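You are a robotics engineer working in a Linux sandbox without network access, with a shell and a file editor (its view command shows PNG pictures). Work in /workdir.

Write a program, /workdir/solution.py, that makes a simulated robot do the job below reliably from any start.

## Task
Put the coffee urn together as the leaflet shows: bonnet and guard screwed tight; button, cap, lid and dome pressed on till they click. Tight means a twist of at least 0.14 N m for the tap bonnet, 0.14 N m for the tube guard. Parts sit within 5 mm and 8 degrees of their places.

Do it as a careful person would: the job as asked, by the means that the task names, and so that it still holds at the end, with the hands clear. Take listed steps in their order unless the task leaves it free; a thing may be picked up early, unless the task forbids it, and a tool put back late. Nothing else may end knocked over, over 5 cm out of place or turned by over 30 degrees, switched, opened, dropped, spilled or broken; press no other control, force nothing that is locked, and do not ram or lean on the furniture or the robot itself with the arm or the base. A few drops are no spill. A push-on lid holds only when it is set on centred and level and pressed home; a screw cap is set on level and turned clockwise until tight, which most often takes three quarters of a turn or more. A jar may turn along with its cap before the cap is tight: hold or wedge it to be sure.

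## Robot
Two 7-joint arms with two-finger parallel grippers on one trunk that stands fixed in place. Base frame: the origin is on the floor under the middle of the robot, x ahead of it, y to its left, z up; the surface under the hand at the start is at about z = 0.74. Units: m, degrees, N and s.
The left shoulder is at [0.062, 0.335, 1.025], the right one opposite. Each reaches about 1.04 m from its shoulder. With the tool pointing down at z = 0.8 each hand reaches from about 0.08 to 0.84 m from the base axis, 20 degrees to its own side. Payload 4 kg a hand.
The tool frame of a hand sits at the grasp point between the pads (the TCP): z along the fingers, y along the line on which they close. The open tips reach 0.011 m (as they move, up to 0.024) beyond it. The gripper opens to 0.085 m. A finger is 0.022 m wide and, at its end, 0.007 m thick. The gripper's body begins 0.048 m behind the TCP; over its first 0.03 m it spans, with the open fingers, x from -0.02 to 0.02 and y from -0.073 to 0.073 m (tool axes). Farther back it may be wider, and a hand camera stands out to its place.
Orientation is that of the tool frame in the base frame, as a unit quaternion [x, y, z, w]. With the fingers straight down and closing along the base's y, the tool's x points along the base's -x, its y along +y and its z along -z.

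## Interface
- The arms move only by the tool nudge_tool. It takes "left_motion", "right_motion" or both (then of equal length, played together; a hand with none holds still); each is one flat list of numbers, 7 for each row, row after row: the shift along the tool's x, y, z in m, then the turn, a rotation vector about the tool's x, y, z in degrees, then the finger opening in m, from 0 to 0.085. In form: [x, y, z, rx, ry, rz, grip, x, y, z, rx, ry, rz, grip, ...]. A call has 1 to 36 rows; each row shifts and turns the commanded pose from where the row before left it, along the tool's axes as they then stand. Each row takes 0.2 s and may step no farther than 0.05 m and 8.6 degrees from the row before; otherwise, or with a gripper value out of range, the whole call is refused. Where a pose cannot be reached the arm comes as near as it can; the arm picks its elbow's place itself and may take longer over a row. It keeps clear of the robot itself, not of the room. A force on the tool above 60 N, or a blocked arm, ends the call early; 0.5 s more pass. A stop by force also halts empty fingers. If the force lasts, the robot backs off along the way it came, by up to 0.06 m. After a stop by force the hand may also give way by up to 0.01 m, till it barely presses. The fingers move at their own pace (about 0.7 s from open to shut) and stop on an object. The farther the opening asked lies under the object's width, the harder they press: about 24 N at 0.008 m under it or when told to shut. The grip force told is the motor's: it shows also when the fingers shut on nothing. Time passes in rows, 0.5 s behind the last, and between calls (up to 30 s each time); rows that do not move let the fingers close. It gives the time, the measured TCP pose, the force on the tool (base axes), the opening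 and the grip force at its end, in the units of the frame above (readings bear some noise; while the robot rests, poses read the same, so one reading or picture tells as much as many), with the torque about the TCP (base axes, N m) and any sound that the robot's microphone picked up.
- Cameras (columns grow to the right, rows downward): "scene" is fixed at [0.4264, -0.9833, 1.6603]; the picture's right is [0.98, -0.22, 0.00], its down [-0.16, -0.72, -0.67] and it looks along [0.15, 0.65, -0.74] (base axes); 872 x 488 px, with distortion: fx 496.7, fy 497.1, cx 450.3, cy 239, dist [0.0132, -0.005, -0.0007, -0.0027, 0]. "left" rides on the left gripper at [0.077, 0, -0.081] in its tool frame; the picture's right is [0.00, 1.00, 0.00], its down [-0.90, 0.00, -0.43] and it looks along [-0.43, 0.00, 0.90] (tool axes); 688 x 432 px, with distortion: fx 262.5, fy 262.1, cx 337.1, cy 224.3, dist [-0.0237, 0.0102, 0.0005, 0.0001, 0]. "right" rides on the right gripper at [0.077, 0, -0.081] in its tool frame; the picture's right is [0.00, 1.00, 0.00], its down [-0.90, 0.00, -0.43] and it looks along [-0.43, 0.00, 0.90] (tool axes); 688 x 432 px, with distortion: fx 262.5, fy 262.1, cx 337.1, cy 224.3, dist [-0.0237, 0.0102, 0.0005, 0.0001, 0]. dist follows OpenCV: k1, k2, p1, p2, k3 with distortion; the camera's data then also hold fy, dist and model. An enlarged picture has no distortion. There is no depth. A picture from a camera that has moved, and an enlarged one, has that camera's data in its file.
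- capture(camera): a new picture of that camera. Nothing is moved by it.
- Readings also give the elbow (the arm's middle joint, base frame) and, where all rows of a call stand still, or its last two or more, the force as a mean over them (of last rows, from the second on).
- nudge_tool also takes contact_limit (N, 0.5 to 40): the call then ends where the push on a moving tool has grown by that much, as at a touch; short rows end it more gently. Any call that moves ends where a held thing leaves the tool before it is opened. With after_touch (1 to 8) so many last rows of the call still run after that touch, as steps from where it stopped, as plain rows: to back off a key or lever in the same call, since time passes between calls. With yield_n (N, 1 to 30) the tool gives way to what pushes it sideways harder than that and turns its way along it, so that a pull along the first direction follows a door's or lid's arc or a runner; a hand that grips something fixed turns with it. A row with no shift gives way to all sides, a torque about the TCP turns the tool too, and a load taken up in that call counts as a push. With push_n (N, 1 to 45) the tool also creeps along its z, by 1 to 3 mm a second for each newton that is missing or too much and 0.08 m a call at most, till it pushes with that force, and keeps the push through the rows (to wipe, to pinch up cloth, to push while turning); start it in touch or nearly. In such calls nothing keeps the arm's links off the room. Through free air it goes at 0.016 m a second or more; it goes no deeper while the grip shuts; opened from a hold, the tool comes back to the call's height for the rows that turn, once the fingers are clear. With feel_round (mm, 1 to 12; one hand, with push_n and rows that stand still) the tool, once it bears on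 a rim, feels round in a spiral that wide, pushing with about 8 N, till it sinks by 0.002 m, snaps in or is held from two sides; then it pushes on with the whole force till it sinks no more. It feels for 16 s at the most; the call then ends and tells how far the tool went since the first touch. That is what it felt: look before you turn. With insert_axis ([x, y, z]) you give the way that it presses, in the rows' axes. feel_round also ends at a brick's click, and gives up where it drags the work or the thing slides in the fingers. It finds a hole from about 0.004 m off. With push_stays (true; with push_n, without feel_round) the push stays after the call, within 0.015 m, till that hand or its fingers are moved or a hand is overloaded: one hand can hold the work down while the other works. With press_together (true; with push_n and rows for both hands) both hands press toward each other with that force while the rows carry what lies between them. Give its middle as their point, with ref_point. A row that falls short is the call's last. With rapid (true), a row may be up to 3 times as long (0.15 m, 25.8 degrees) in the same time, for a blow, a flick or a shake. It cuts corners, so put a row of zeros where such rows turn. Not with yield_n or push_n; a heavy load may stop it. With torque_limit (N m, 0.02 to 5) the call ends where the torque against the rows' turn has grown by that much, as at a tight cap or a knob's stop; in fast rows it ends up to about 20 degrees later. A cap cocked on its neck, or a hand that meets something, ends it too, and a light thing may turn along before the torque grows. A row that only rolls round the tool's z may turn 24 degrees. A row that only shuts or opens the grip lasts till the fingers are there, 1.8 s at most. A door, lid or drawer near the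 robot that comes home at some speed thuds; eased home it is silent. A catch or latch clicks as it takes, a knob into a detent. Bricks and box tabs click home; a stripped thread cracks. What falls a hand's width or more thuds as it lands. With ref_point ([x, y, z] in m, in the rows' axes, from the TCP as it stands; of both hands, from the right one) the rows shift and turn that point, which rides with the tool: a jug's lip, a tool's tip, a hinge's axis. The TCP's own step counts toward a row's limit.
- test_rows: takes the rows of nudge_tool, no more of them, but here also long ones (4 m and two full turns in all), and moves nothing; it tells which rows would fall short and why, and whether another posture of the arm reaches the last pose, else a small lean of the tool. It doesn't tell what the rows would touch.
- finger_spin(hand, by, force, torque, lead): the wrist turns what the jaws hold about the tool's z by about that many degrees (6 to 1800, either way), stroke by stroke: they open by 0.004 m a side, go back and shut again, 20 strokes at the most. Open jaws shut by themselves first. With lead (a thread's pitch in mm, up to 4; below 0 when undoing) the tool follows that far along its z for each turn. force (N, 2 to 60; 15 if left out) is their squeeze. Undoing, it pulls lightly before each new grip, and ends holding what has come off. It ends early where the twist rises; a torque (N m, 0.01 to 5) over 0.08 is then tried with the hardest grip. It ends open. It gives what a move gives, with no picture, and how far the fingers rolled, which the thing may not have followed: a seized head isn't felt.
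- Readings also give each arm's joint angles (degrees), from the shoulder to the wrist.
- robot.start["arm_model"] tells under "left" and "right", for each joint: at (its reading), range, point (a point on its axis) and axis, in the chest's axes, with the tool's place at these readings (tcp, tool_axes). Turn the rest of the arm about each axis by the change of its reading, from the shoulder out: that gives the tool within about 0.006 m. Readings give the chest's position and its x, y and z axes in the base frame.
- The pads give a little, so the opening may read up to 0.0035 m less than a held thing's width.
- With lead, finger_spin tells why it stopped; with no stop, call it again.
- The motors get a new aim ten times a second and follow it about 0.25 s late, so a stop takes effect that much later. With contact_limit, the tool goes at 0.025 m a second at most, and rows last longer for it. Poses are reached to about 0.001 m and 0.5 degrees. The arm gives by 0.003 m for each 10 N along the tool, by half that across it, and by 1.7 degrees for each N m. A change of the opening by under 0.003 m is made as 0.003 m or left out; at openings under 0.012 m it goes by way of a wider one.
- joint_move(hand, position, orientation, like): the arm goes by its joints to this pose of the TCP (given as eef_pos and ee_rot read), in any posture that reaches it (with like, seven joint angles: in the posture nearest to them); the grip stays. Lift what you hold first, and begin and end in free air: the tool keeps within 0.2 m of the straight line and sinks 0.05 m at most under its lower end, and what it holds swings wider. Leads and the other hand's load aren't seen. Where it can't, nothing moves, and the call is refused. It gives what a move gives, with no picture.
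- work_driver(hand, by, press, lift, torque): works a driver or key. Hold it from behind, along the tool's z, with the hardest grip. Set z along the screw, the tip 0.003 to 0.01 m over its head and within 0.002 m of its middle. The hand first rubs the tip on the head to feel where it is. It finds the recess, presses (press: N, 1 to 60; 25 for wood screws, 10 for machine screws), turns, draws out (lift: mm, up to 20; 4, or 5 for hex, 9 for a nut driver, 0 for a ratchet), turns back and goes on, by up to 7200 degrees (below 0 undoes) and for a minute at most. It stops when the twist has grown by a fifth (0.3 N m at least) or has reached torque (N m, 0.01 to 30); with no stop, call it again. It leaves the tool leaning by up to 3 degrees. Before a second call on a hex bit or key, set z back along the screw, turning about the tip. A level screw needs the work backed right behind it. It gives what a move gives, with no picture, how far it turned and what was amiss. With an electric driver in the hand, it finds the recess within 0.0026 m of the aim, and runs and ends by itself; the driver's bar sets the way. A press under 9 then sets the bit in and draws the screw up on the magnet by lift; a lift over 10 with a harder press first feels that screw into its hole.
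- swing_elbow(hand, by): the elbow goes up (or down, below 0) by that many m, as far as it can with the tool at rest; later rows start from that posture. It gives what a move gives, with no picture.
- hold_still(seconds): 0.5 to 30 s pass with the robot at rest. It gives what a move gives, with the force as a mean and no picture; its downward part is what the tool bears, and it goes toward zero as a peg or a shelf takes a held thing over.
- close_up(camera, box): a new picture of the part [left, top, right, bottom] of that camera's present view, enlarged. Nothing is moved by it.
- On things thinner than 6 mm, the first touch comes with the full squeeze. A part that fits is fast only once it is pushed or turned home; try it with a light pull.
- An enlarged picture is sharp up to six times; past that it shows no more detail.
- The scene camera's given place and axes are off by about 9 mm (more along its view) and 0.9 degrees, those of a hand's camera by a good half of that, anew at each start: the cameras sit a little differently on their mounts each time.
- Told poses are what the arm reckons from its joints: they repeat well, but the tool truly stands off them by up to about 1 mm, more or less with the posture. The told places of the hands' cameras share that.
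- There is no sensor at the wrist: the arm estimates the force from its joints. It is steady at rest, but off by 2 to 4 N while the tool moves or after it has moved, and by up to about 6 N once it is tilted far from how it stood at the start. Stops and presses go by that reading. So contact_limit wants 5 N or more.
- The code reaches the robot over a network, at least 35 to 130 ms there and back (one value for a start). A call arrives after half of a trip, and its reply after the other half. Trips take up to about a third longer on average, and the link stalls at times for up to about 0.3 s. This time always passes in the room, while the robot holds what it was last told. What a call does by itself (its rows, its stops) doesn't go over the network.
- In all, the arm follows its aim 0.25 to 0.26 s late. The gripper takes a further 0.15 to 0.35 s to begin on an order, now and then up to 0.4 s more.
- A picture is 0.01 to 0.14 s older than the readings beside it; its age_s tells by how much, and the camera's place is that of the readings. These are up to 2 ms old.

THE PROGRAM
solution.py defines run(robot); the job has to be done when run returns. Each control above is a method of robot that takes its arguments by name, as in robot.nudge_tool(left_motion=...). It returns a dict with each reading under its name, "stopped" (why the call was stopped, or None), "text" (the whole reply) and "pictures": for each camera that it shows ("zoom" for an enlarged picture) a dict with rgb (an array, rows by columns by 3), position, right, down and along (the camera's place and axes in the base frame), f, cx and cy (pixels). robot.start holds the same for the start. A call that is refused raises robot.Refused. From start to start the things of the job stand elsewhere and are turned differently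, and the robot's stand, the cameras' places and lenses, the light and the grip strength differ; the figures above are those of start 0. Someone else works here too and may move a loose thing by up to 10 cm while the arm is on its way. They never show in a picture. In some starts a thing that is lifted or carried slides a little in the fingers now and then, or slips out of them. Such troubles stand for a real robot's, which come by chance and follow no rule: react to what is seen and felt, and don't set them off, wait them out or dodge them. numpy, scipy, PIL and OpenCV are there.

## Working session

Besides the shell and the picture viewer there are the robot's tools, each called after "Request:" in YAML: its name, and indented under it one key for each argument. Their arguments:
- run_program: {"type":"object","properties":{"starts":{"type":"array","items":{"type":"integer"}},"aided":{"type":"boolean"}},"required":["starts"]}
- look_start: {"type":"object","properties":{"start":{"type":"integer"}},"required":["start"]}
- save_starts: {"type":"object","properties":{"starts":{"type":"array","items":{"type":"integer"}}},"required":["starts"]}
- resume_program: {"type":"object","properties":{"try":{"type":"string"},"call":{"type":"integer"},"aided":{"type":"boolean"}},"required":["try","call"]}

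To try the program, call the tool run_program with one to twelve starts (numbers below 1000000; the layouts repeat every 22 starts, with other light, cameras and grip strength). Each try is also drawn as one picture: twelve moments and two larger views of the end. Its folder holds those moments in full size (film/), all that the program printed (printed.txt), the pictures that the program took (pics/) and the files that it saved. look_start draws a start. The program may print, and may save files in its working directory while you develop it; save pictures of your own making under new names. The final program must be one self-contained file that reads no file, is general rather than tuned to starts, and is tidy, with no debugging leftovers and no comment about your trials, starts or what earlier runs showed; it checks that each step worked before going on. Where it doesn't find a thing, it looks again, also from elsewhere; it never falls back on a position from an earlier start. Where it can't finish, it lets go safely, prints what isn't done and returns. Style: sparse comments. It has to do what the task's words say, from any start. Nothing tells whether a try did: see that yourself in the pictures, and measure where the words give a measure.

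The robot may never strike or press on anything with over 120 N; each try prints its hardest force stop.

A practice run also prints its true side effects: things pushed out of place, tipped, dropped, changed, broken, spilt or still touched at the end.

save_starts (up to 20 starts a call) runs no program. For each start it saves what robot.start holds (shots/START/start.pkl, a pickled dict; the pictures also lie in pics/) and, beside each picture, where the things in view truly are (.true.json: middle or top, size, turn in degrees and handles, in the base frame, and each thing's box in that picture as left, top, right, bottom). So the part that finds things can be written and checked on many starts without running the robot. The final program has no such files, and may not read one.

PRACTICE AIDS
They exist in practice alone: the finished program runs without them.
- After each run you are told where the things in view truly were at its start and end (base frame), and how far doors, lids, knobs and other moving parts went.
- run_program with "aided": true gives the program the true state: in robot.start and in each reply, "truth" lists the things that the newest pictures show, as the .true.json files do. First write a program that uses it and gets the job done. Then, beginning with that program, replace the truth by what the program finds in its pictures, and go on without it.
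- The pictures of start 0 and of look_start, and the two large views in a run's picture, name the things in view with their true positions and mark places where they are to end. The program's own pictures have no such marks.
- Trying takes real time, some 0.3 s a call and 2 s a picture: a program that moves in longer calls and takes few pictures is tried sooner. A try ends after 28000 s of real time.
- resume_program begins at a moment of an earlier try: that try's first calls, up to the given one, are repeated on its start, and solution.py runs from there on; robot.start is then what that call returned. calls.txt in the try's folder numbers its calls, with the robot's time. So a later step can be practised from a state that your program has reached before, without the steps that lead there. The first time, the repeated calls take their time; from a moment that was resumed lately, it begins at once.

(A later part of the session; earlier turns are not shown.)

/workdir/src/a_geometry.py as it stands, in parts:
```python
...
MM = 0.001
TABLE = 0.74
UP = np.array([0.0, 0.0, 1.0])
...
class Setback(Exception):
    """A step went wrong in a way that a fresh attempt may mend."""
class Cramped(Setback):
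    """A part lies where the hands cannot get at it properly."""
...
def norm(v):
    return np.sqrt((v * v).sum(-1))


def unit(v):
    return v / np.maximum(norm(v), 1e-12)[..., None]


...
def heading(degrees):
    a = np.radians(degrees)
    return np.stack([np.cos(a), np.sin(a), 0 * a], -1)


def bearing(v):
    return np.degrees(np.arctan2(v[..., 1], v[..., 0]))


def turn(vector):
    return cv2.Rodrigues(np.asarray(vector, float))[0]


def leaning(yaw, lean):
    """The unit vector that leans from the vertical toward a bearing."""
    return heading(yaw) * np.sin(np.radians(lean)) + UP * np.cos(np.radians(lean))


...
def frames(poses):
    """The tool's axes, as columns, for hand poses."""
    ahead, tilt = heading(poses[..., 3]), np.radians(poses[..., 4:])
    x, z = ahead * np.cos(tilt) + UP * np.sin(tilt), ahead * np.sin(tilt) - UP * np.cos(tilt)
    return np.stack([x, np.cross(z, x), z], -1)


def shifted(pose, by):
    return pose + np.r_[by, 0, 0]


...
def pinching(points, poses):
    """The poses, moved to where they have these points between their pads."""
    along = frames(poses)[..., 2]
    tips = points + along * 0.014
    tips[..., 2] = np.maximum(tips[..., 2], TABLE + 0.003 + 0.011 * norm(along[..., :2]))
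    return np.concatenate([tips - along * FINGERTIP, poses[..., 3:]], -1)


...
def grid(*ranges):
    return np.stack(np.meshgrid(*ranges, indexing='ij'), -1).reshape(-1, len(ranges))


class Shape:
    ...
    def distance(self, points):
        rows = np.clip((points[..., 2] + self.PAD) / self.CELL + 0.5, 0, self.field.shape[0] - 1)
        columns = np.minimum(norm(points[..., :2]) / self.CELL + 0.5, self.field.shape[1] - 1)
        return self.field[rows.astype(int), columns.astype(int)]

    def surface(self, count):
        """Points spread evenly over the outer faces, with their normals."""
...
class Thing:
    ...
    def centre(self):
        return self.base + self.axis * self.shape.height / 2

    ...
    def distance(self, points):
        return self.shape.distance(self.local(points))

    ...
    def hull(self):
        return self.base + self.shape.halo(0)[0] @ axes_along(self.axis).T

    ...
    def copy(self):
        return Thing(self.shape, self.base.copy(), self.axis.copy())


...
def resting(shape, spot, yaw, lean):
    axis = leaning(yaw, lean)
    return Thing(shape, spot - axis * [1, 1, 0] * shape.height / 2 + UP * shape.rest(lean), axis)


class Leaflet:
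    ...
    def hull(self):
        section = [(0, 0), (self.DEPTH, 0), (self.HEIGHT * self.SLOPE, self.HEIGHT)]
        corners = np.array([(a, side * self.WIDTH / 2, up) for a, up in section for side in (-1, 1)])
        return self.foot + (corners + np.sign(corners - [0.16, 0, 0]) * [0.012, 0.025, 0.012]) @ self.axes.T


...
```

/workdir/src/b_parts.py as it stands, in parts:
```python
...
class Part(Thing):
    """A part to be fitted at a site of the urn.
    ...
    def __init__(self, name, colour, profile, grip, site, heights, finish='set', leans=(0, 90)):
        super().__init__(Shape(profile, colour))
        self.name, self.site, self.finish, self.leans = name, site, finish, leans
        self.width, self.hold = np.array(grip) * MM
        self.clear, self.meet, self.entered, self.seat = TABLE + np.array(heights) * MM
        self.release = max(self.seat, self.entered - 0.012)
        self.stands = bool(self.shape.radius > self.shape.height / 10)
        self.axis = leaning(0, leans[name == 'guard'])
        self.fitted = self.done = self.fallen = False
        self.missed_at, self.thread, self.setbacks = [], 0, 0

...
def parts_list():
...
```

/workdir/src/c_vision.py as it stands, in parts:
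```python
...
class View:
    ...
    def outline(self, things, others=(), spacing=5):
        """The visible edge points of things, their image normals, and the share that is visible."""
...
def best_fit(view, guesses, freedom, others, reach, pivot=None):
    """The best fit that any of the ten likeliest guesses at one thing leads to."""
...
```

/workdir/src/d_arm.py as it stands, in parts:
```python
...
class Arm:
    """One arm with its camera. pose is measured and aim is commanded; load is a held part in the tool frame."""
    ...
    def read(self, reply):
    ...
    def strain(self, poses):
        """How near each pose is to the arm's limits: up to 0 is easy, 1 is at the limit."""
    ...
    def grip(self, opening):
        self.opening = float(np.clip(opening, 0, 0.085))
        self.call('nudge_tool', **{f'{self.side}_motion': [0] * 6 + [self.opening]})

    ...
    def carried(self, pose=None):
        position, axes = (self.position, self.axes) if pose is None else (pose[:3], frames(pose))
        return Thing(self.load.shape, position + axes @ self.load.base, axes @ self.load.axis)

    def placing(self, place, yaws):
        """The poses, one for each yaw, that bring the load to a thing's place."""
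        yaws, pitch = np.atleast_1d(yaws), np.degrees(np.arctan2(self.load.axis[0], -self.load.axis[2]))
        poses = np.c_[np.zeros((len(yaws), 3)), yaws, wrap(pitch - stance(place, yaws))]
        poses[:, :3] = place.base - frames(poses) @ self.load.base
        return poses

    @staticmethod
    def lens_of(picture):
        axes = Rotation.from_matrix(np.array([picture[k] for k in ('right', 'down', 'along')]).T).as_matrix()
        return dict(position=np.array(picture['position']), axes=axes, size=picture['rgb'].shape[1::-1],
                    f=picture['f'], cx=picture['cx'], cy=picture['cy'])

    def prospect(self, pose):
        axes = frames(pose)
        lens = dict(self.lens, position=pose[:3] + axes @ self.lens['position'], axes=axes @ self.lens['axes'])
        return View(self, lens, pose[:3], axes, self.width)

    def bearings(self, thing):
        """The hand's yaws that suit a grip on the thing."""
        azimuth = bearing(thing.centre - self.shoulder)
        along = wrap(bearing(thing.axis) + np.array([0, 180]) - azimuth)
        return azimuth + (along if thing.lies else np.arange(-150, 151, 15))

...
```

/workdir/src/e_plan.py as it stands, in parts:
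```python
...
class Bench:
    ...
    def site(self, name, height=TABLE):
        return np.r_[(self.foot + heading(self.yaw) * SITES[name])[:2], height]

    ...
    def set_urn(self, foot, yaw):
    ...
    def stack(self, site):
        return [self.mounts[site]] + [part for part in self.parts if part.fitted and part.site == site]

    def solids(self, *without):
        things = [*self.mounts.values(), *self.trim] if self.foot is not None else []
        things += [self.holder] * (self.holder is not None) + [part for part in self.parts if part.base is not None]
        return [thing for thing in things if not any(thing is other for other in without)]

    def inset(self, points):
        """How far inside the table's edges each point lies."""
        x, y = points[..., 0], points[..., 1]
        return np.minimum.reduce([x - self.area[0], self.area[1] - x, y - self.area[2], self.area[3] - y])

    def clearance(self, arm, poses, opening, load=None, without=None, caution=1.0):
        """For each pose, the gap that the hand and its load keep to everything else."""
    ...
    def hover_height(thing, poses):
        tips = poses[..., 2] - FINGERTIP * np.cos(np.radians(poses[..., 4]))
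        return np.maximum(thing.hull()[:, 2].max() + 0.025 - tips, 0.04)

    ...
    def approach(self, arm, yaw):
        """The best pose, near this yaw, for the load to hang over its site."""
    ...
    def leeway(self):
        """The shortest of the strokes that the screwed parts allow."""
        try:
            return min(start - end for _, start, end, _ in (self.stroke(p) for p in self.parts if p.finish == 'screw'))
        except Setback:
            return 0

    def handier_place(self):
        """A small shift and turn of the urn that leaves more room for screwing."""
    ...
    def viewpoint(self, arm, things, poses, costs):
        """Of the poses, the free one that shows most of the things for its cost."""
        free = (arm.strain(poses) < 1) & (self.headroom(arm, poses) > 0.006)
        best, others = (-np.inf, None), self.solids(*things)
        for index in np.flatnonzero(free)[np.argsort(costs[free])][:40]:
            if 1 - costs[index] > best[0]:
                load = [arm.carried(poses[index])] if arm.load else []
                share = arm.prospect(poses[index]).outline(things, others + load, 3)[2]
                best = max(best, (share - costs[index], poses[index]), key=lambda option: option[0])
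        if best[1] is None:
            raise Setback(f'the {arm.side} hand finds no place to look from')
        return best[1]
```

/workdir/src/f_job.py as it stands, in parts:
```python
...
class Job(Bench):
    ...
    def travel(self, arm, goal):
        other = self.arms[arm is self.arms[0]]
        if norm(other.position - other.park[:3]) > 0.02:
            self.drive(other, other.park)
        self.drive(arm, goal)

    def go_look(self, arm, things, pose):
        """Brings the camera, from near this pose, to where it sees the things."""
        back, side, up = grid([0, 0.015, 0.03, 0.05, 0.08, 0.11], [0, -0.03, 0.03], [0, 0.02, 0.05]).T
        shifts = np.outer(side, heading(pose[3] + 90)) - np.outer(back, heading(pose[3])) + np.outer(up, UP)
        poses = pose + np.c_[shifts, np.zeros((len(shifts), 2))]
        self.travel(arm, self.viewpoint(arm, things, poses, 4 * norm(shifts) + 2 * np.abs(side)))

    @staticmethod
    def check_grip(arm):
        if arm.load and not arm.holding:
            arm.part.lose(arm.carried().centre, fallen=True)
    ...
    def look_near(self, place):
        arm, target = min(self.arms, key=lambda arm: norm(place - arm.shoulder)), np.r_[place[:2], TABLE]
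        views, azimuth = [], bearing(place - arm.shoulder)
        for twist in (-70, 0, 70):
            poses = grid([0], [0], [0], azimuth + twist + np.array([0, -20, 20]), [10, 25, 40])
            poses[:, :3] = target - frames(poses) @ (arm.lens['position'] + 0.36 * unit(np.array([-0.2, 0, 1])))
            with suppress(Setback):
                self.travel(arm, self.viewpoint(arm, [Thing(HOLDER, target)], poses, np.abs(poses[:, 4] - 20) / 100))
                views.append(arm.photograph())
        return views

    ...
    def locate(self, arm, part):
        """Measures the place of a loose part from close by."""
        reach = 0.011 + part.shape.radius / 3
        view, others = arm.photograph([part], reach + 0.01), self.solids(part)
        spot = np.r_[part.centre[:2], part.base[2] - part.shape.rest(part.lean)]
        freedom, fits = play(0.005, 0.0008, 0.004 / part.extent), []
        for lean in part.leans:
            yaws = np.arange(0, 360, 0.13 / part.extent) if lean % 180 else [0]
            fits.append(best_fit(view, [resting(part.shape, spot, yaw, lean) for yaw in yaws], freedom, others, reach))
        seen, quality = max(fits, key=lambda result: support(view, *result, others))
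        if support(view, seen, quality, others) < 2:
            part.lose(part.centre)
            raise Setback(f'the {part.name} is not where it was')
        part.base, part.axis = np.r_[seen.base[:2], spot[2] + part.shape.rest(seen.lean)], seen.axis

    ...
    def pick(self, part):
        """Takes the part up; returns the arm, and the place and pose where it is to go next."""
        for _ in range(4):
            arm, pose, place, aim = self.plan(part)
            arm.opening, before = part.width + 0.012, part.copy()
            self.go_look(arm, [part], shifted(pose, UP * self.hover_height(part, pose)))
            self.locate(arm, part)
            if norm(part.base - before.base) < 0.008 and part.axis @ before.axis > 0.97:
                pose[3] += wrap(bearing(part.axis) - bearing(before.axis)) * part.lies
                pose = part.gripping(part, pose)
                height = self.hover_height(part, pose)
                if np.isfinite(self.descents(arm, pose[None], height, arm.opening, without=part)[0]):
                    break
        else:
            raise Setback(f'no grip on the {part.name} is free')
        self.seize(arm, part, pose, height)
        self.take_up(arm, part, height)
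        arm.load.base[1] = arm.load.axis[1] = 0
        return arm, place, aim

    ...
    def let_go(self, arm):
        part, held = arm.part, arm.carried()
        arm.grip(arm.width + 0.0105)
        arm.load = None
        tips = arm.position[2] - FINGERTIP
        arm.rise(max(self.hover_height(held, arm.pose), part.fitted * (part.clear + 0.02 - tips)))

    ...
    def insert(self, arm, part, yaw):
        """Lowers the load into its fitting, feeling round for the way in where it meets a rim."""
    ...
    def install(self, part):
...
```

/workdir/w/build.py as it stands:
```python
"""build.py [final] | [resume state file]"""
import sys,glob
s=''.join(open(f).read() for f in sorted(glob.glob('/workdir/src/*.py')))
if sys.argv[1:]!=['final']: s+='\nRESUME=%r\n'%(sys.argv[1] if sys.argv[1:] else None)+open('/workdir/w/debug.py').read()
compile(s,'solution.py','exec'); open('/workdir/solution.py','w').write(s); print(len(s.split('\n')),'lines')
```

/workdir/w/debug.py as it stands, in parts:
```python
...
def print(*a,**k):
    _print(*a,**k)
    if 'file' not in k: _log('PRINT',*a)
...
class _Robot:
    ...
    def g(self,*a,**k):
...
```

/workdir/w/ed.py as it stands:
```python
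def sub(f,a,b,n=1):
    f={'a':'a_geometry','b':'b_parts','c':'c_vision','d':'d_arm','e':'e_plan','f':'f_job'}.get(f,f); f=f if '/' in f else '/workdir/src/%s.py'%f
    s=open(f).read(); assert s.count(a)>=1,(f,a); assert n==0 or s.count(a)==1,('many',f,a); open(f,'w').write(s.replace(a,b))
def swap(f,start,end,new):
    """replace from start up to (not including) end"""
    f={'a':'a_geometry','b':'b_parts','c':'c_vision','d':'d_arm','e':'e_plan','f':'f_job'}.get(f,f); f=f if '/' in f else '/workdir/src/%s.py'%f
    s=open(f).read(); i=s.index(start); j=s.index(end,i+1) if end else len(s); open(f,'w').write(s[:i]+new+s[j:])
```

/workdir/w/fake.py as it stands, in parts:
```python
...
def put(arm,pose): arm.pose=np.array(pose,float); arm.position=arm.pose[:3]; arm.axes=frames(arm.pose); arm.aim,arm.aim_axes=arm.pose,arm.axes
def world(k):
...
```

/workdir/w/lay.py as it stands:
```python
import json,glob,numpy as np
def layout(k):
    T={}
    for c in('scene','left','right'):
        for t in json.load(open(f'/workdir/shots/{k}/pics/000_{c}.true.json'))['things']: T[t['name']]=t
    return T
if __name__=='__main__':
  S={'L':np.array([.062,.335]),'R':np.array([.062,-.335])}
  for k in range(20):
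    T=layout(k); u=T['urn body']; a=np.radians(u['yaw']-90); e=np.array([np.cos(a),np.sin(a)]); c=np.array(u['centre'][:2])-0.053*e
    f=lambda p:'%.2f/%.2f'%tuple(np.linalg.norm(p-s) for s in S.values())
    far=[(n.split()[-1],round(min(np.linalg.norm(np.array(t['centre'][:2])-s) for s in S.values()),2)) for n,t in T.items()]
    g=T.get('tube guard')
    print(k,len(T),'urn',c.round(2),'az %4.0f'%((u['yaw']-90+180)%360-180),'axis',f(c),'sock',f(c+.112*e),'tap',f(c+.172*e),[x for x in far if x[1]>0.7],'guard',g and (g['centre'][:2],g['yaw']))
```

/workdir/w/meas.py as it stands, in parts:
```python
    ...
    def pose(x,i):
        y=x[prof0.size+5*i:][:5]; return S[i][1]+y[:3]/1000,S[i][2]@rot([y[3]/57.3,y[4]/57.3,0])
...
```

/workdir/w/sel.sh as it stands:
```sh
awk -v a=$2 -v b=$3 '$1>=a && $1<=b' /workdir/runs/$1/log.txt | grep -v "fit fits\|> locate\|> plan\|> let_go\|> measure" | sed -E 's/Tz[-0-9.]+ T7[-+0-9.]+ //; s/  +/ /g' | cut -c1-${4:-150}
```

```bash
cd /workdir && L=runs/038_start42/log.txt; n=$(grep -n "tube slipped" $L | cut -d: -f1); sed -n "$((n-8)),\$p" $L | grep -v "    \. " | cut -c1-190 | head -90; grep STATE $L | tail -2 | cut -c1-80
```

```text
184 t326 > insert right sight tube 
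186 t330 PRINT Trying again: the sight tube slipped out of the fingers.
186 t330 > search sight tube
195 t342 < search err [-1.1 -0.2  0. ] tilt 90.0/90 cpu1.4
195 t342 > pick sight tube
195 t342 > plan sight tube
195 t342 < plan right [75. 50.] None [121.2 -40. ] cpu0.8
197 t348 > locate right sight tube
198 t348   fit fits/027_tube_locate q0.32 shift [-2.7 -6.8 -0.1] turn 0.0
198 t348   fit fits/028_tube_locate q0.75 shift [-0.3  1.   0.3] turn 1.1
198 t348 < locate err [-1.4  0.8  0. ] tilt 90.0/90 cpu1.0
198 t348 > plan sight tube
198 t348 < plan right [74. 10.] [479.9 119.9   5. ] [45. 10.] cpu0.8
199 t352 > locate right sight tube
200 t352   fit fits/029_tube_locate q0.17 shift [-0.2 -6.7  0.1] turn 0.0
200 t352   fit fits/030_tube_locate q0.77 shift [0.8 0.9 0.3] turn 1.8
200 t352 < locate err [-0.6  1.7  0. ] tilt 90.0/90 cpu1.1
200 t352 > plan sight tube
200 t352 < plan right [74. 50.] None [121.2 -40. ] cpu0.7
201 t356 > locate right sight tube
202 t356   fit fits/031_tube_locate q0.28 shift [-2.5 -6.9 -0.1] turn 0.0
202 t356   fit fits/032_tube_locate q0.72 shift [-0.5 -0.4  0.3] turn 1.1
202 t356 < locate err [-1.1  1.2  0. ] tilt 90.0/90 cpu1.1
202 t356 > plan sight tube
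202 t356 < plan right [74. 10.] [479.9 119.9   5. ] [45. 10.] cpu0.8
203 t360 > locate right sight tube
204 t360   fit fits/033_tube_locate q0.17 shift [-0.4 -5.7  0.1] turn 0.0
204 t360   fit fits/034_tube_locate q0.78 shift [0.5 0.8 0.4] turn 1.2
204 t360 < locate err [-0.6  2.   0. ] tilt 90.0/90 cpu1.2
204 t360 PRINT Trying again: no grip on the sight tube is free.
204 t360 > pick sight tube
204 t360 > plan sight tube
204 t360 < plan right [74. 50.] None [106.2 -40. ] cpu0.7
205 t364 > locate right sight tube
206 t364   fit fits/035_tube_locate q0.28 shift [-3.1 -8.1 -0.2] turn 0.0
206 t364   fit fits/036_tube_locate q0.74 shift [-0.8 -1.1  0.2] turn 1.2
206 t364 < locate err [-1.4  0.9  0. ] tilt 90.0/90 cpu1.2
206 t364 > plan sight tube
206 t364 < plan right [74.1 10. ] [479.9 119.9   5. ] [45. 10.] cpu0.7
207 t368 > locate right sight tube
208 t368   fit fits/037_tube_locate q0.22 shift [-1.3 -5.9  0. ] turn 0.0
208 t368   fit fits/038_tube_locate q0.78 shift [0.9 1.1 0.3] turn 1.9
208 t368 < locate err [-0.5  2.1  0. ] tilt 90.0/90 cpu1.1
208 t368 > plan sight tube
208 t368 < plan right [74. 50.] None [121.2 -40. ] cpu0.7
209 t372 > locate right sight tube
210 t372   fit fits/039_tube_locate q0.26 shift [-3.4 -8.4 -0.2] turn 0.0
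210 t372   fit fits/040_tube_locate q0.75 shift [-0.9 -1.   0.3] turn 1.1
210 t372 < locate err [-1.5  1.1  0. ] tilt 90.0/90 cpu1.1
210 t372 > plan sight tube
210 t372 < plan right [74. 10.] [479.9 119.9   5. ] [45. 10.] cpu0.7
211 t376 > locate right sight tube
212 t376   fit fits/041_tube_locate q0.18 shift [ 0.3 -6.   0.1] turn 0.0
212 t376   fit fits/042_tube_locate q0.78 shift [0.9 1.  0.3] turn 1.8
212 t376 < locate err [-0.6  2.1  0. ] tilt 90.0/90 cpu1.2
212 t376 PRINT Trying again: no grip on the sight tube is free.
212 t376 > pick sight tube
212 t376 > plan sight tube
212 t376 < plan right [74. 10.] [540.1 180.1   5. ] [45. 10.] cpu0.8
213 t378 > locate right sight tube
214 t378   fit fits/043_tube_locate q0.18 shift [-0.3 -7.1  0. ] turn 0.0
214 t378   fit fits/044_tube_locate q0.79 shift [-0.  -0.4  0.3] turn 1.2
214 t378 < locate err [-0.6  1.7  0. ] tilt 90.0/90 cpu1.2
220 t388 > set_down right  
224 t395 > measure_load right
225 t395   fit fits/045_tube_measure_load q0.67 shift [-0.1 -0.7  0.3] turn 0.6
225 t395   fit fits/046_tube_measure_load q0.67 shift [ 0.  -0.5  0.3] turn 0.5
225 t395 < measure_load err [0.5 0.1 0.8] tilt 91.8/90 cpu0.7
229 t402 > let_go right
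231 t404 > pick sight tube
231 t404 > plan sight tube
231 t404 < plan left [-135.  -40.] None [-99.7  50. ] cpu0.7
238 t418 > locate left sight tube
239 t418   fit fits/047_tube_locate q0.18 shift [-3.   0.1 -0.1] turn 0.0
239 t418   fit fits/048_tube_locate q0.80 shift [-2.9  0.   0. ] turn 2.3
239 t418 < locate err [-1.3 -2.1  0. ] tilt 90.0/90 cpu2.2
239 t418 > plan sight tube
239 t418 < plan left [ 44.8 -30. ] None [-129.7   60. ] cpu0.8
243 t430 > locate left sight tube
244 t430   fit fits/049_tube_locate q0.19 shift [-1.6  0.1  0. ] turn 0.0
244 t430   fit fits/050_tube_locate q0.74 shift [ 0.4  2.7 -0.3] turn 0.0
244 t430 < locate err [-0.9  0.6  0. ] tilt 90.0/90 cpu1.9
244 t430 > plan sight tube
244 t430 < plan left [44.8  0. ] [590.   47.5   5. ] [-90.   0.] cpu0.7
246 t435 > locate left sight tube
247 t435   fit fits/051_tube_locate q0.14 shift [ 2.   0.7 -0. ] turn 0.0
247 t435   fit fits/052_tube_locate q0.77 shift [-0.  -0.1  0.2] turn 0.1
247 t435 < locate err [-0.9  0.5  0. ] tilt 90.0/90 cpu1.2
253 t445 > set_down left  
257 t451 > measure_load left
146 t271 < install STATE 146 cpu6.4
174 t311 < install STATE 174 cpu3.8
```

```bash
cd /workdir && L=runs/038_start42/log.txt; n=$(grep -n "257 t451" $L | head -1 | cut -d: -f1); sed -n "$n,\$p" $L | grep  "< plan\|PRINT\|set_down\|make_room\|< locate" | cut -c1-120 | awk 'NR<=60'; grep "< survey" $L | cut -c1-600
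```

```text
264 t460 < plan left [ 90. -10.] [479.9 540.1   5. ] [-45. -10.] cpu0.7
269 t469 < locate err [-1.2  0.2  0. ] tilt 90.0/90 cpu1.3
269 t469 < plan left [-90.  10.] [479.9 119.9   5. ] [45. 10.] cpu0.7
274 t479 < locate err [ 0.3 -0.9  0. ] tilt 90.0/90 cpu1.1
274 t479 < plan left [ 90. -40.] None [-99.7  50. ] cpu0.7
279 t489 < locate err [-1.3  0.9  0. ] tilt 90.0/90 cpu2.1
279 t489 < plan left [-89.9   0. ] [479.9 540.1   5. ] [-45.   0.] cpu0.7
285 t500 < locate err [ 0.3 -0.8  0. ] tilt 90.0/90 cpu1.6
285 t500 PRINT Trying again: no grip on the sight tube is free.
285 t500 < plan left [-90.  10.] [590.   47.5   5. ] [-90.  10.] cpu0.8
287 t504 < locate err [ 0.4 -0.7  0. ] tilt 90.0/90 cpu1.2
292 t512 > set_down left  
301 t522 < plan left [ 90. -40.] None [-99.7  50. ] cpu0.7
306 t531 < locate err [-1.6  1.   0. ] tilt 90.0/90 cpu2.2
306 t531 < plan right [-89.9   0. ] [ 510.  -567.5    5. ] [-90.   0.] cpu0.7
315 t550 < locate err [-1.3 -2.4  0. ] tilt 90.0/90 cpu1.3
315 t550 < plan left [ 90.1 -30. ] None [-129.7   60. ] cpu0.8
322 t565 < locate err [-1.3  0.9  0. ] tilt 90.0/90 cpu1.8
322 t565 < plan left [-89.9   0. ] [479.9 119.9   5. ] [45.  0.] cpu0.7
328 t576 < locate err [ 0.2 -0.9  0. ] tilt 90.0/90 cpu1.3
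328 t576 PRINT Trying again: no grip on the sight tube is free.
328 t576 < plan left [ 90. -40.] None [-84.7  50. ] cpu0.6
333 t588 < locate err [-1.5  0.8  0. ] tilt 90.0/90 cpu2.0
333 t588 < plan left [90.1  0. ] [540.1 180.1   5. ] [45.  0.] cpu0.8
335 t594 < locate err [-1.3  0.4  0. ] tilt 90.0/90 cpu1.0
340 t602 > set_down left  
349 t614 < plan left [45. 10.] [479.9 540.1   5. ] [135.  10.] cpu0.6
351 t616 < locate err [-1.1  1.   0. ] tilt 90.0/90 cpu1.0
355 t623 > set_down left  
365 t639 < plan left [-45. -40.] None [-84.7  50. ] cpu0.7
370 t648 < locate err [1.1 0.3 0. ] tilt 90.0/90 cpu1.8
370 t648 < plan left [-45.   0.] [540.1 180.1   5. ] [45.  0.] cpu0.6
373 t654 < locate err [1.  1.1 0. ] tilt 90.0/90 cpu1.0
378 t662 > set_down left  
388 t677 < plan right [45. 10.] [ 479.9 -640.1    5. ] [-135.   10.] cpu0.7
393 t687 < locate err [0.5 0.8 0. ] tilt 90.0/90 cpu1.1
399 t697 > set_down right  
413 t722 < plan right [-135.   50.] None [151.2 -40. ] cpu0.7
416 t726 < locate err [-1.4 -0.1  0. ] tilt 90.0/90 cpu1.0
416 t726 < plan right [45.3 10. ] [540.1 180.1   5. ] [45. 10.] cpu0.7
423 t739 < locate err [0.3 2.2 0. ] tilt 90.0/90 cpu1.1
429 t748 > set_down right  
442 t774 < plan left [-135.  -40.] None [-84.7  50. ] cpu0.7
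448 t787 < locate err [-1.2 -1.5  0. ] tilt 90.0/90 cpu2.1
448 t787 < plan left [ 44.9 -40. ] None [-99.7  50. ] cpu0.7
454 t800 < locate err [-0.5  1.6  0. ] tilt 90.0/90 cpu2.1
454 t800 < plan right [44.9  0. ] [ 479.9 -640.1    5. ] [-135.    0.] cpu0.7
460 t813 < locate err [-0.1  1.   0. ] tilt 90.0/90 cpu1.2
465 t822 > set_down right  
477 t845 < plan right [-135.   60.] None [121.2 -30. ] cpu0.7
481 t850 < locate err [-0.5 -0.3  0. ] tilt 90.0/90 cpu1.0
481 t850 < plan right [-134.8  -40. ] None [-28.8  50. ] cpu0.7
486 t859 < locate err [-3.6 -1.2  0. ] tilt 90.0/90 cpu2.0
486 t859 < plan right [ 45.1 -40. ] None [-43.8  50. ] cpu0.7
491 t870 < locate err [1.8 2.1 0. ] tilt 90.0/90 cpu2.0
491 t870 < plan right [-134.9  -40. ] None [-43.8  50. ] cpu0.7
497 t882 < locate err [-3.5 -1.   0. ] tilt 90.0/90 cpu2.1
497 t882 PRINT Trying again: no grip on the sight tube is free.
497 t882 < plan right [-134.9    0. ] [620.1  59.9   5. ] [-45.   0.] cpu0.8
499 t886 < locate err [-2.4 -0.5  0. ] tilt 90.0/90 cpu1.2
34 t45 < survey STATE 34 urn err [-1.8 -3.8] 0.0 area [ 390. 1115. -730.  650.] plun:1 bonn:1 butt:2 sigh:1 guar:2 cap:2 stem:1 slee:2 bask:1 spre:1 lid:1 dome:1 mounts [array([-0.8,  0.6,  8.2, -0.6,  0.1,  0.1]), array([  3.1,   3.5, -10.7,   0.3,   0.2,   0.2])] cpu18.7
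```

```bash
cd /workdir && sh w/sel.sh 038_start20 596 612 | cut -c1-200; cat w/fake.py; cat w/t_fall.py; cat w/ed.py
```

```text
596 t938 < inspect err [ 0.9 -0.1 1.3] tilt 0.0/0 cpu0.2
596 t938 < install STATE 596 cpu5.2
596 t938 > install dome
596 t938 > pick dome
596 t938 < plan right [19.2 0. ] None [19.9 0. ] cpu0.2
597 t940 . r 3 [ 637.4 -125.6 267.7] [24.2 3.2] F [-1.1 -0.2 -0.9] w39.6 
598 t941 . r 5 [ 707.4 -110.6 106.3] [19.1 0.2] F [-1.6 -1. 0. ] w39.6 q20,62,7 
599 t942 . r 1 [ 707.1 -110.3 75.8] [19.2 0.2] F [-1.3 -0.4 -0.7] w39.6 
600 t942 < locate err [ 0.8 -0.2 0. ] tilt 0.0/0 cpu3.7
601 t946 . r 1 [ 707.2 -110.5 75.7] [19.2 0.2] F [-2. -0.2 -0.2] w39.6 
602 t947 . r 2 [ 707.7 -111.4 76.8] [19.2 0.2] F [-0.8 -0.6 0.3] w39.6 
603 t950 . r 9 c6 [ 707.5 -111.2 33.9] [19.2 0.2] F [-0.9 -0.3 -0.1] w39.6 
604 t951 . r 1 [ 707.5 -111.3 33.9] [19.2 0.2] F [-1. -0.3 0. ] w28.1 
605 t953 . r 4 [ 707.9 -111.3 75.9] [19.2 0.1] F [-1.2 0.2 -2.4] w28.1 b42.0 
605 t953 > insert right dome 
606 t954 . r 3 [ 707.6 -112. 135.7] [19.2 0.1] F [-1.3 -0.7 0.2] w28.1 b101.8 
607 t956 . r 8 [ 661.3 -132.5 228.7] [19.7 -0.8] F [-1.9 0.6 -0.3] w16.8 b194.8 q20,50,6 heard: thud | stopped in row 5 (right hand): the held thing l
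608 t957 . r 1 [ 661.4 -132.7 228.7] [19.7 -0.9] F [-0.3 -0.8 -0.3] w37.6 
608 t957 PRINT Trying again: the dome slipped out of the fingers.
608 t957 > search dome
609 t958 . r 5 [625.6 -78.8 248.6] [-9.3 8.9] F [-0.1 -1.4 -0.9] w37.6 q33,40,14 
610 t960 . r 5 [588.7 -24.3 267.6] [-38.1 18.4] F [-0.8 0.6 -0.8] w37.6 q51,41,26 
611 t961 . r 3 [585.8 -38.3 243.7] [-51.3 25.3] F [ 0.2 -1.1 0.3] w37.6 
"""Offline kinematic stand-in for planner tests."""
import sys,glob,pickle,time; sys.path.insert(0,'/workdir/w')
exec(''.join(open(f).read() for f in sorted(glob.glob('/workdir/src/[a-f]_*.py'))))
from lay import layout
np.set_printoptions(precision=3,suppress=True,linewidth=170)
NAMES={'plunger':'tap plunger','bonnet':'tap bonnet','button':'tap button','sight tube':'sight tube','guard':'tube guard','cap':'guard cap','stem':'pump stem','sleeve':'spacer sleeve','basket':'coffee basket','spreader':'spreader plate','lid':'urn lid','dome':'lid dome'}
class Fake:
    def __init__(s,k): s.start=pickle.load(open(f'/workdir/shots/{k}/start.pkl','rb')); s.start['text']=''
    def capture(s,camera): return s.start
def put(arm,pose): arm.pose=np.array(pose,float); arm.position=arm.pose[:3]; arm.axes=frames(arm.pose); arm.aim,arm.aim_axes=arm.pose,arm.axes
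def world(k):
    j=Job(Fake(k)); T=layout(k); u=T['urn body']; yaw=u['yaw']-90.
    j.set_urn(np.array(u['centre'])-0.053*heading(yaw),yaw); j.area=np.array([0.36,1.08,-0.8,0.55]); j.leaflet=Leaflet(np.array([0.86,-0.5,TABLE]),0)
    for p in j.parts:
        t=T.get(NAMES[p.name])
        if t is None: p.base=np.array([0.45,0.0,TABLE]); continue
        c=np.array(t['centre'])
        if t['tilt']>45: r=resting(p.shape,np.r_[c[:2],TABLE],t['yaw'],p.leans[1]); p.base,p.axis=r.base,r.axis
        else: p.base=np.r_[c[:2],TABLE+0.005*(p.name=='sight tube')]
    j.holder=Thing(HOLDER,np.r_[j.parts[3].base[:2],TABLE])
    for a in j.arms: put(a,a.park); a.calibrated=True
    return j
def fake_go(self,pose,step=0,**k): put(self,pose); return True
Arm.go=fake_go; Arm.lift_elbow=Arm.untangle=lambda s:0; Job.check_grip=lambda s,a:0
if __name__=='__main__':
  for k in map(int,sys.argv[1:]):
    j=world(k); out=[]; t0=time.time(); l=j.leeway(); out.append('leeway %.0f'%l)
    if l<60:
        pull,swing=j.handier_place(); out.append('haul %s %s grips %s'%(pull*1000,swing,[(a.side,k_,round(c,1),p_[3:]) for a in j.arms for k_,(c,p_) in j.grasps(a,TAP_GRIP,j.mounts['tap']).items()])); j.set_urn(j.foot+pull,j.yaw+swing)
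    for p in j.parts:
      try:
        s=p.name[:4]
        for hop in range(5):
            arm,pose,place,aim=j.plan(p); h=j.hover_height(p,pose); arm.opening=arm.width=p.width+0.012
            j.go_look(arm,[p],shifted(pose,UP*h)); j.travel(arm,shifted(pose,UP*h)); put(arm,pose); arm.hold(p); arm.part=p; p.base=None; put(arm,shifted(pose,UP*h)); arm.opening=arm.width=p.width
            s+=' %s%.0f'%(arm.side[0].upper(),pose[4])+('/%.0f'%aim[4] if aim[4]!=pose[4] else '')
            if place:
                j.travel(arm,shifted(arm.placing(place,aim[3])[0],UP*.035)); p.base,p.axis=place.base,place.axis; arm.load=None; put(arm,shifted(arm.pose,UP*0.01)); continue
            over=j.approach(arm,aim[3]); j.go_look(arm,j.stack(p.site),over); j.travel(arm,over)
            p.base,p.axis,p.fitted=j.site(p.site,p.seat),UP,True; arm.load=None; put(arm,shifted(over,UP*0.01)); break
        if p.finish=='screw':
            arm,*sw=j.stroke(p); sw=j.sweep(p,*sw); s+=' [%s%.0f %.0f]'%(arm.side[0].upper(),sw[0,4],sw[0,3]-sw[-1,3]); j.travel(arm,shifted(sw[0],UP*.03))
      except Setback as e:
        s+=' !!'+str(e); p.base,p.axis,p.fitted=j.site(p.site,p.seat),UP,True
        for a in j.arms: a.load=None; put(a,a.park)
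      out.append(s)
    print(k,'t%.0f'%(time.time()-t0),'|'.join(out))
import sys; sys.path.insert(0,'/workdir/w')
from fake import *
names=sys.argv[1].split(','); rng=np.random.default_rng(int(sys.argv[2]))
for name in names:
  res=[]
  for k in range(20):
    j=world(k)
    for p in j.parts:
        if p.name.startswith(name.rstrip('^')): break
        p.base,p.axis,p.fitted=j.site(p.site,p.seat),UP,True
    lean=180 if name.endswith('^') else p.leans[1]
    while True:
        c=np.r_[p.base[:2]+rng.normal(0,0.06,2),TABLE]; r=resting(p.shape,c,rng.uniform(0,360),lean); h=r.hull()
        if j.inset(h).min()>0 and all(t.distance(h).min()>0.002 and t.distance(r.centre[None])[0]>0.002 for t in j.solids(p)) and j.leaflet.distance(h).min()>0: break
    p.base,p.axis=r.base,r.axis; s=''
    try:
        for hop in range(7):
            arm,pose,place,aim=j.plan(p); s+=' %s%.0f/%.0f'%(arm.side[0].upper(),pose[4],aim[4])
            if not place: break
            p.base,p.axis=place.base,place.axis
        else: s+=' LOOP'
    except Setback as e: s+=' FAIL'
    res.append('%d:%s'%(k,s))
  print(name,sum('FAIL' in s or 'LOOP' in s for s in res),'|'.join(res))
def sub(f,a,b,n=1):
    f={'a':'a_geometry','b':'b_parts','c':'c_vision','d':'d_arm','e':'e_plan','f':'f_job'}.get(f,f); f=f if '/' in f else '/workdir/src/%s.py'%f
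    s=open(f).read(); assert s.count(a)>=1,(f,a); assert n==0 or s.count(a)==1,('many',f,a); open(f,'w').write(s.replace(a,b))
def swap(f,start,end,new):
    """replace from start up to (not including) end"""
    f={'a':'a_geometry','b':'b_parts','c':'c_vision','d':'d_arm','e':'e_plan','f':'f_job'}.get(f,f); f=f if '/' in f else '/workdir/src/%s.py'%f
    s=open(f).read(); i=s.index(start); j=s.index(end,i+1) if end else len(s); open(f,'w').write(s[:i]+new+s[j:])
```

```bash
cd /workdir && python3 - <<'E'
exec(open('/workdir/w/ed.py').read())
sub('b',"""        self.axis = leaning(0, leans[name == 'guard'])
""","""        mirrored = self.shape.surface(60)[0] * [1, 1, -1] + UP * self.shape.height
        self.reversible = self.shape.distance(mirrored).max() < MM
        self.axis = leaning(0, leans[name == 'guard'])
""")
sub('f',"""            yaws = np.arange(0, 360, 0.13 / part.extent) if lean % 180 else [0]
            fits.append(best_fit(view, [resting(part.shape, spot, yaw, lean) for yaw in yaws], freedom, others, reach))
""","""            twists = np.arange(-90, 90 if part.reversible else 270, 0.13 / part.extent) if lean % 180 else [0]
            guesses = [resting(part.shape, spot, bearing(part.axis) + twist, lean) for twist in twists]
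            fits.append(best_fit(view, guesses, freedom, others, reach))
""")
sub('d',"""    def bearings(self, thing):""","""    def vantages(self, target, yaws, distance):
        \"\"\"Poses from which the camera looks at the target from this far away.\"\"\"
        poses = grid([0], [0], [0], yaws, [10, 25, 40])
        poses[:, :3] = target - frames(poses) @ (self.lens['position'] + distance * unit(np.array([-0.2, 0, 1])))
        return poses

    def bearings(self, thing):""")
sub('f',"""            poses = grid([0], [0], [0], azimuth + twist + np.array([0, -20, 20]), [10, 25, 40])
            poses[:, :3] = target - frames(poses) @ (arm.lens['position'] + 0.36 * unit(np.array([-0.2, 0, 1])))
""","""            poses = arm.vantages(target, azimuth + twist + np.array([0, -20, 20]), 0.36)
""")
swap('f',"    def go_look(","    @staticmethod\n    def check_grip",'''    def go_look(self, arm, things, pose):
        """Brings the camera to where it sees the things, near this pose if it can."""
        back, side, up = grid([0, 0.015, 0.03, 0.05, 0.08, 0.11], [0, -0.03, 0.03], [0, 0.02, 0.05]).T
        shifts = np.outer(side, heading(pose[3] + 90)) - np.outer(back, heading(pose[3])) + np.outer(up, UP)
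        near = pose + np.c_[shifts, np.zeros((len(shifts), 2))]
        far = arm.vantages(things[-1].centre, pose[3] + np.arange(-240, 241, 30), 0.22)
        costs = np.r_[4 * norm(shifts) + 2 * np.abs(side), 0.75 + np.abs(far[:, 3] - pose[3]) / 2000]
        self.travel(arm, self.viewpoint(arm, things, np.vstack([near, far]), costs))

''')
sub('e',"[np.argsort(costs[free])][:40]:","[np.argsort(costs[free])]:")
sub('f',"raise Setback(f'no grip on the {part.name} is free')","raise Cramped(f'no grip on the {part.name} is free')")
E
python3 w/build.py; cat w/lay.py | head -20; ls shots | tr '\n' ' '
cat > w/t_full.py <<'E'
"""Offline run of the install state machine after a random fall. t_full.py seed count [names]"""
import sys,io,contextlib; sys.path.insert(0,'/workdir/w')
from fake import *
import fake
rng=np.random.default_rng(int(sys.argv[1])); S={}
Arm.follow=lambda s,poses,**k:(put(s,poses[-1]),True)[1]
Arm.settle=lambda s,pose,*a:put(s,pose)
def _grip(s,o): s.opening=s.width=float(o)
Arm.grip=_grip
def locate(j,arm,part):
    v=arm.prospect(arm.pose); pts,_,share=v.outline([part],j.solids(part)); S['log'].append('s%.0f'%(share*100))
    if share<0.3: S['true'][part.name]=part.copy(); part.lose(part.centre); raise Setback('hidden')
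def search(j,part): t=S['true'][part.name]; part.base,part.axis=t.base,t.axis
def seize(j,arm,part,pose,height,squarely=True):
    j.travel(arm,shifted(pose,UP*height)); put(arm,pose); arm.grip(part.width); S['log'].append(('' if squarely else 'odd:'+part.name[:3])+'%s%.0f'%(arm.side[0].upper(),pose[4]))
def touch_down(j,arm,place):
    put(arm,shifted(arm.pose,-UP*0.03)); arm.part.base,arm.part.axis=np.r_[arm.carried().base[:2],place.base[2]],place.axis; j.let_go(arm)
def attach(j,arm,part,yaw):
    over=j.approach(arm,yaw); j.go_look(arm,j.stack(part.site),over); j.travel(arm,over)
    part.base,part.axis,part.fitted=j.site(part.site,part.seat),UP,True; arm.load=None
_lose=Part.lose
def lose(p,*a,**k):
    if p.base is not None: S['true'][p.name]=p.copy()
    _lose(p,*a,**k)
Part.lose=lose
Job.locate,Job.search,Job.seize,Job.touch_down,Job.attach=locate,search,seize,touch_down,attach
Job.measure_load=Job.tighten=Job.lift_clear=lambda *a:0
names=sys.argv[3].split(',') if len(sys.argv)>3 else [p.name for p in parts_list()]
only=int(sys.argv[4]) if len(sys.argv)>4 else None
for case in range(int(sys.argv[2])):
    rng=np.random.default_rng([int(sys.argv[1]),case])
    if only is not None and case!=only: continue
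    k=int(rng.integers(20)); name=names[rng.integers(len(names))]; j=world(k); S.update(log=[],true={})
    if j.leeway()<60: pull,swing=j.handier_place(); j.set_urn(j.foot+pull,j.yaw+swing)
    j.least_stroke=0
    for p in j.parts:
        if p.name.startswith(name): break
        p.base,p.axis,p.fitted=j.site(p.site,p.seat),UP,True
    lean=p.leans[rng.integers(len(p.leans))] if p.stands else p.leans[1]
    home=p.base[:2].copy()
    while True:
        c=np.r_[home+(j.site(p.site)[:2]-home)*rng.uniform(0,0.8)+rng.normal(0,0.07,2),TABLE]; r=resting(p.shape,c,rng.uniform(0,360),lean); h=r.hull()
        if j.inset(h).min()>0 and all(t.distance(h).min()>0.002 and t.distance(r.centre[None])[0]>0.002 and r.distance(t.hull()).min()>0.001 for t in j.solids(p)) and j.leaflet.distance(h).min()>0: break
    p.base,p.axis,p.fallen=r.base,r.axis,True; t0=time.time(); out=io.StringIO(); res='ok'
    gap=min(t.distance(h).min() for t in j.solids(p))
    with contextlib.redirect_stdout(out):
        try: j.install(p)
        except Setback: res='FAIL'
    msgs=[l[14:] for l in out.getvalue().split('\n') if l]
    print(res,case,'L%d'%k,name,'lean',lean,'at',np.round(c[:2]*1000),'gap %.0f urn %.0f'%(gap*1000,norm((c-j.foot)[:2])*1000),'t%.0f'%(time.time()-t0),' '.join(S['log'][:14]),{m:msgs.count(m) for m in msgs} or '',flush=True)
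E
(OMP_NUM_THREADS=1 timeout 500 python3 w/t_full.py 1 150 > w/full1.txt 2>&1 &) ; OMP_NUM_THREADS=1 timeout 500 python3 w/t_full.py 2 150 > w/full2.txt 2>&1; sleep 5; wc -l w/full?.txt; grep -h -v "^ok" w/full?.txt | cut -c1-330; echo; grep -h "^ok.*{" w/full?.txt | cut -c1-260
```

```text
1838 lines
import json,glob,numpy as np
def layout(k):
    T={}
    for c in('scene','left','right'):
        for t in json.load(open(f'/workdir/shots/{k}/pics/000_{c}.true.json'))['things']: T[t['name']]=t
    return T
if __name__=='__main__':
  S={'L':np.array([.062,.335]),'R':np.array([.062,-.335])}
  for k in range(20):
    T=layout(k); u=T['urn body']; a=np.radians(u['yaw']-90); e=np.array([np.cos(a),np.sin(a)]); c=np.array(u['centre'][:2])-0.053*e
    f=lambda p:'%.2f/%.2f'%tuple(np.linalg.norm(p-s) for s in S.values())
    far=[(n.split()[-1],round(min(np.linalg.norm(np.array(t['centre'][:2])-s) for s in S.values()),2)) for n,t in T.items()]
    g=T.get('tube guard')
    print(k,len(T),'urn',c.round(2),'az %4.0f'%((u['yaw']-90+180)%360-180),'axis',f(c),'sock',f(c+.112*e),'tap',f(c+.172*e),[x for x in far if x[1]>0.7],'guard',g and (g['centre'][:2],g['yaw']))
0 1 10 11 12 13 14 15 16 17 18 19 2 3 4 5 6 7 8 9   133 w/full1.txt
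  150 w/full2.txt
  283 total
FAIL 42 L13 dome lean 53 at [ 650. -129.] gap 10 urn 101 t36  {'no hand can get at the dome.': 12}
FAIL 52 L14 stem lean 97.6 at [ 495. -311.] gap 15 urn 95 t20  {'no hand can get at the stem.': 12}
FAIL 53 L17 button lean 0 at [ 871. -276.] gap 39 urn 238 t7  {'no hand can get at the button.': 12}
FAIL 63 L13 spreader lean 0 at [712. -76.] gap 18 urn 154 t16  {'no hand can get at the spreader.': 12}
FAIL 76 L13 spreader lean 0 at [685. -66.] gap 24 urn 160 t21  {'no hand can get at the spreader.': 12}
FAIL 36 L2 plunger lean 0 at [493. -86.] gap 19 urn 154 t36 s100 odd:domL-7 s100 odd:sleR-10 {'no hand can get at the plunger.': 12}
FAIL 80 L13 button lean 180 at [ 701. -123.] gap 17 urn 106 t22  {'no hand can get at the button.': 12}
FAIL 149 L19 dome lean 90 at [ 653. -133.] gap 3 urn 93 t36  {'no hand can get at the dome.': 12}

ok 116 L18 bonnet lean 0 at [ 559. -161.] gap 31 urn 124 t6 s100 s100 s100 odd:bonR43 s100 R0 {'the bonnet cannot be moved as planned.': 2}
ok 43 L4 dome lean 157 at [524. -64.] gap 20 urn 110 t18 s100 odd:domR-44 s100 R-40 s100 R-30 s100 R10 {'no hand can get at the dome.': 2}
ok 131 L14 lid lean 0 at [ 626. -117.] gap 14 urn 174 t10 s92 R-20 s88 R0 {'the right hand finds no free way.': 2}
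```

```bash
cd /workdir && cat > w/t_nook.py <<'E'
import sys; sys.path.insert(0,'/workdir/w')
from fake import *
def make(seed,case):
    rng=np.random.default_rng([seed,case]); names=[p.name for p in parts_list()]
    k=int(rng.integers(20)); name=names[rng.integers(len(names))]; j=world(k)
    if j.leeway()<60: pull,swing=j.handier_place(); j.set_urn(j.foot+pull,j.yaw+swing)
    for p in j.parts:
        if p.name.startswith(name): break
        p.base,p.axis,p.fitted=j.site(p.site,p.seat),UP,True
    lean=p.leans[rng.integers(len(p.leans))] if p.stands else p.leans[1]; home=p.base[:2].copy()
    while True:
        c=np.r_[home+(j.site(p.site)[:2]-home)*rng.uniform(0,0.8)+rng.normal(0,0.07,2),TABLE]; r=resting(p.shape,c,rng.uniform(0,360),lean); h=r.hull()
        if j.inset(h).min()>0 and all(t.distance(h).min()>0.002 and t.distance(r.centre[None])[0]>0.002 and r.distance(t.hull()).min()>0.001 for t in j.solids(p)) and j.leaflet.distance(h).min()>0: break
    p.base,p.axis=r.base,r.axis; return j,p
if __name__=='__main__':
  for seed,case in [(1,42),(1,52),(1,53),(1,63),(1,76),(2,36),(2,80),(2,149)]:
    j,p=make(seed,case); rel=(p.centre-j.foot)@turn(UP*np.radians(j.yaw))
    s='%s foot %s yaw %.0f rel %s leaf %.0f'%(p.name,np.round(j.foot[:2]*1000),j.yaw,np.round(rel[:2]*1000),j.leaflet.distance(p.centre)*1000)
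    for arm in j.arms:
        n=6000; yaws,tilts,shares=j.random.uniform([-180,-75,0.15],[180,75,0.85],(n,3)).T
        poses=np.c_[np.zeros((n,3)),bearing(p.centre-arm.shoulder)+yaws,tilts]; poses=pinching(p.base+np.outer(shares,p.axis)*p.shape.height,poses)
        st=arm.strain(poses); ok=st<1; g=np.zeros(n); g[ok]=j.clearance(arm,poses[ok],p.width+0.01,caution=0.35); a=g>1.2*MM
        v=a.copy(); z=a.copy(); h=j.hover_height(p,poses)
        for sh in(0.3,0.65,1):
            v[v]=j.clearance(arm,(poses+h[:,None]*[0,0,sh,0,0])[v],p.width+0.01,caution=0.35)>1.2*MM
            back=np.c_[-frames(poses)[...,2]*0.05*sh,np.zeros((n,2))]; z[z]=j.clearance(arm,(poses+back)[z],p.width+0.01,caution=0.35)>1.2*MM
        t=(tilts>-52)&(tilts<64)
        s+='\n    %s reach %d free %d(%d) vertical %d(%d) axial %d(%d)'%(arm.side,ok.sum(),a.sum(),(a&t).sum(),v.sum(),(v&t).sum(),z.sum(),(z&t).sum())
    print(s)
E
python3 w/t_nook.py
```

```text
dome foot [ 676. -226.] yaw -260 rel [100.   9.] leaf 189
    left reach 1651 free 0(0) vertical 0(0) axial 0(0)
    right reach 3319 free 0(0) vertical 0(0) axial 0(0)
stem foot [ 587. -286.] yaw 88 rel [-29.  91.] leaf 322
    left reach 1347 free 0(0) vertical 0(0) axial 0(0)
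    right reach 2948 free 0(0) vertical 0(0) axial 0(0)
button foot [ 655. -175.] yaw -6 rel [225. -78.] leaf 14
    left reach 0 free 0(0) vertical 0(0) axial 0(0)
    right reach 1036 free 0(0) vertical 0(0) axial 0(0)
spreader foot [ 676. -226.] yaw -260 rel [142. -61.] leaf 214
    left reach 1398 free 0(0) vertical 0(0) axial 0(0)
    right reach 2505 free 0(0) vertical 0(0) axial 0(0)
spreader foot [ 676. -226.] yaw -260 rel [156. -36.] leaf 224
    left reach 1757 free 0(0) vertical 0(0) axial 0(0)
    right reach 2774 free 0(0) vertical 0(0) axial 0(0)
plunger foot [647. -84.] yaw -171 rel [152. -22.] leaf 330
    left reach 3532 free 47(37) vertical 0(0) axial 47(37)
    right reach 3535 free 54(45) vertical 0(0) axial 54(45)
button foot [ 676. -226.] yaw -260 rel [ 97. -42.] leaf 167
    left reach 1237 free 0(0) vertical 0(0) axial 0(0)
    right reach 2836 free 0(0) vertical 0(0) axial 0(0)
dome foot [ 560. -145.] yaw -6 rel [91. 22.] leaf 186
    left reach 1600 free 0(0) vertical 0(0) axial 0(0)
    right reach 3306 free 0(0) vertical 0(0) axial 0(0)
```

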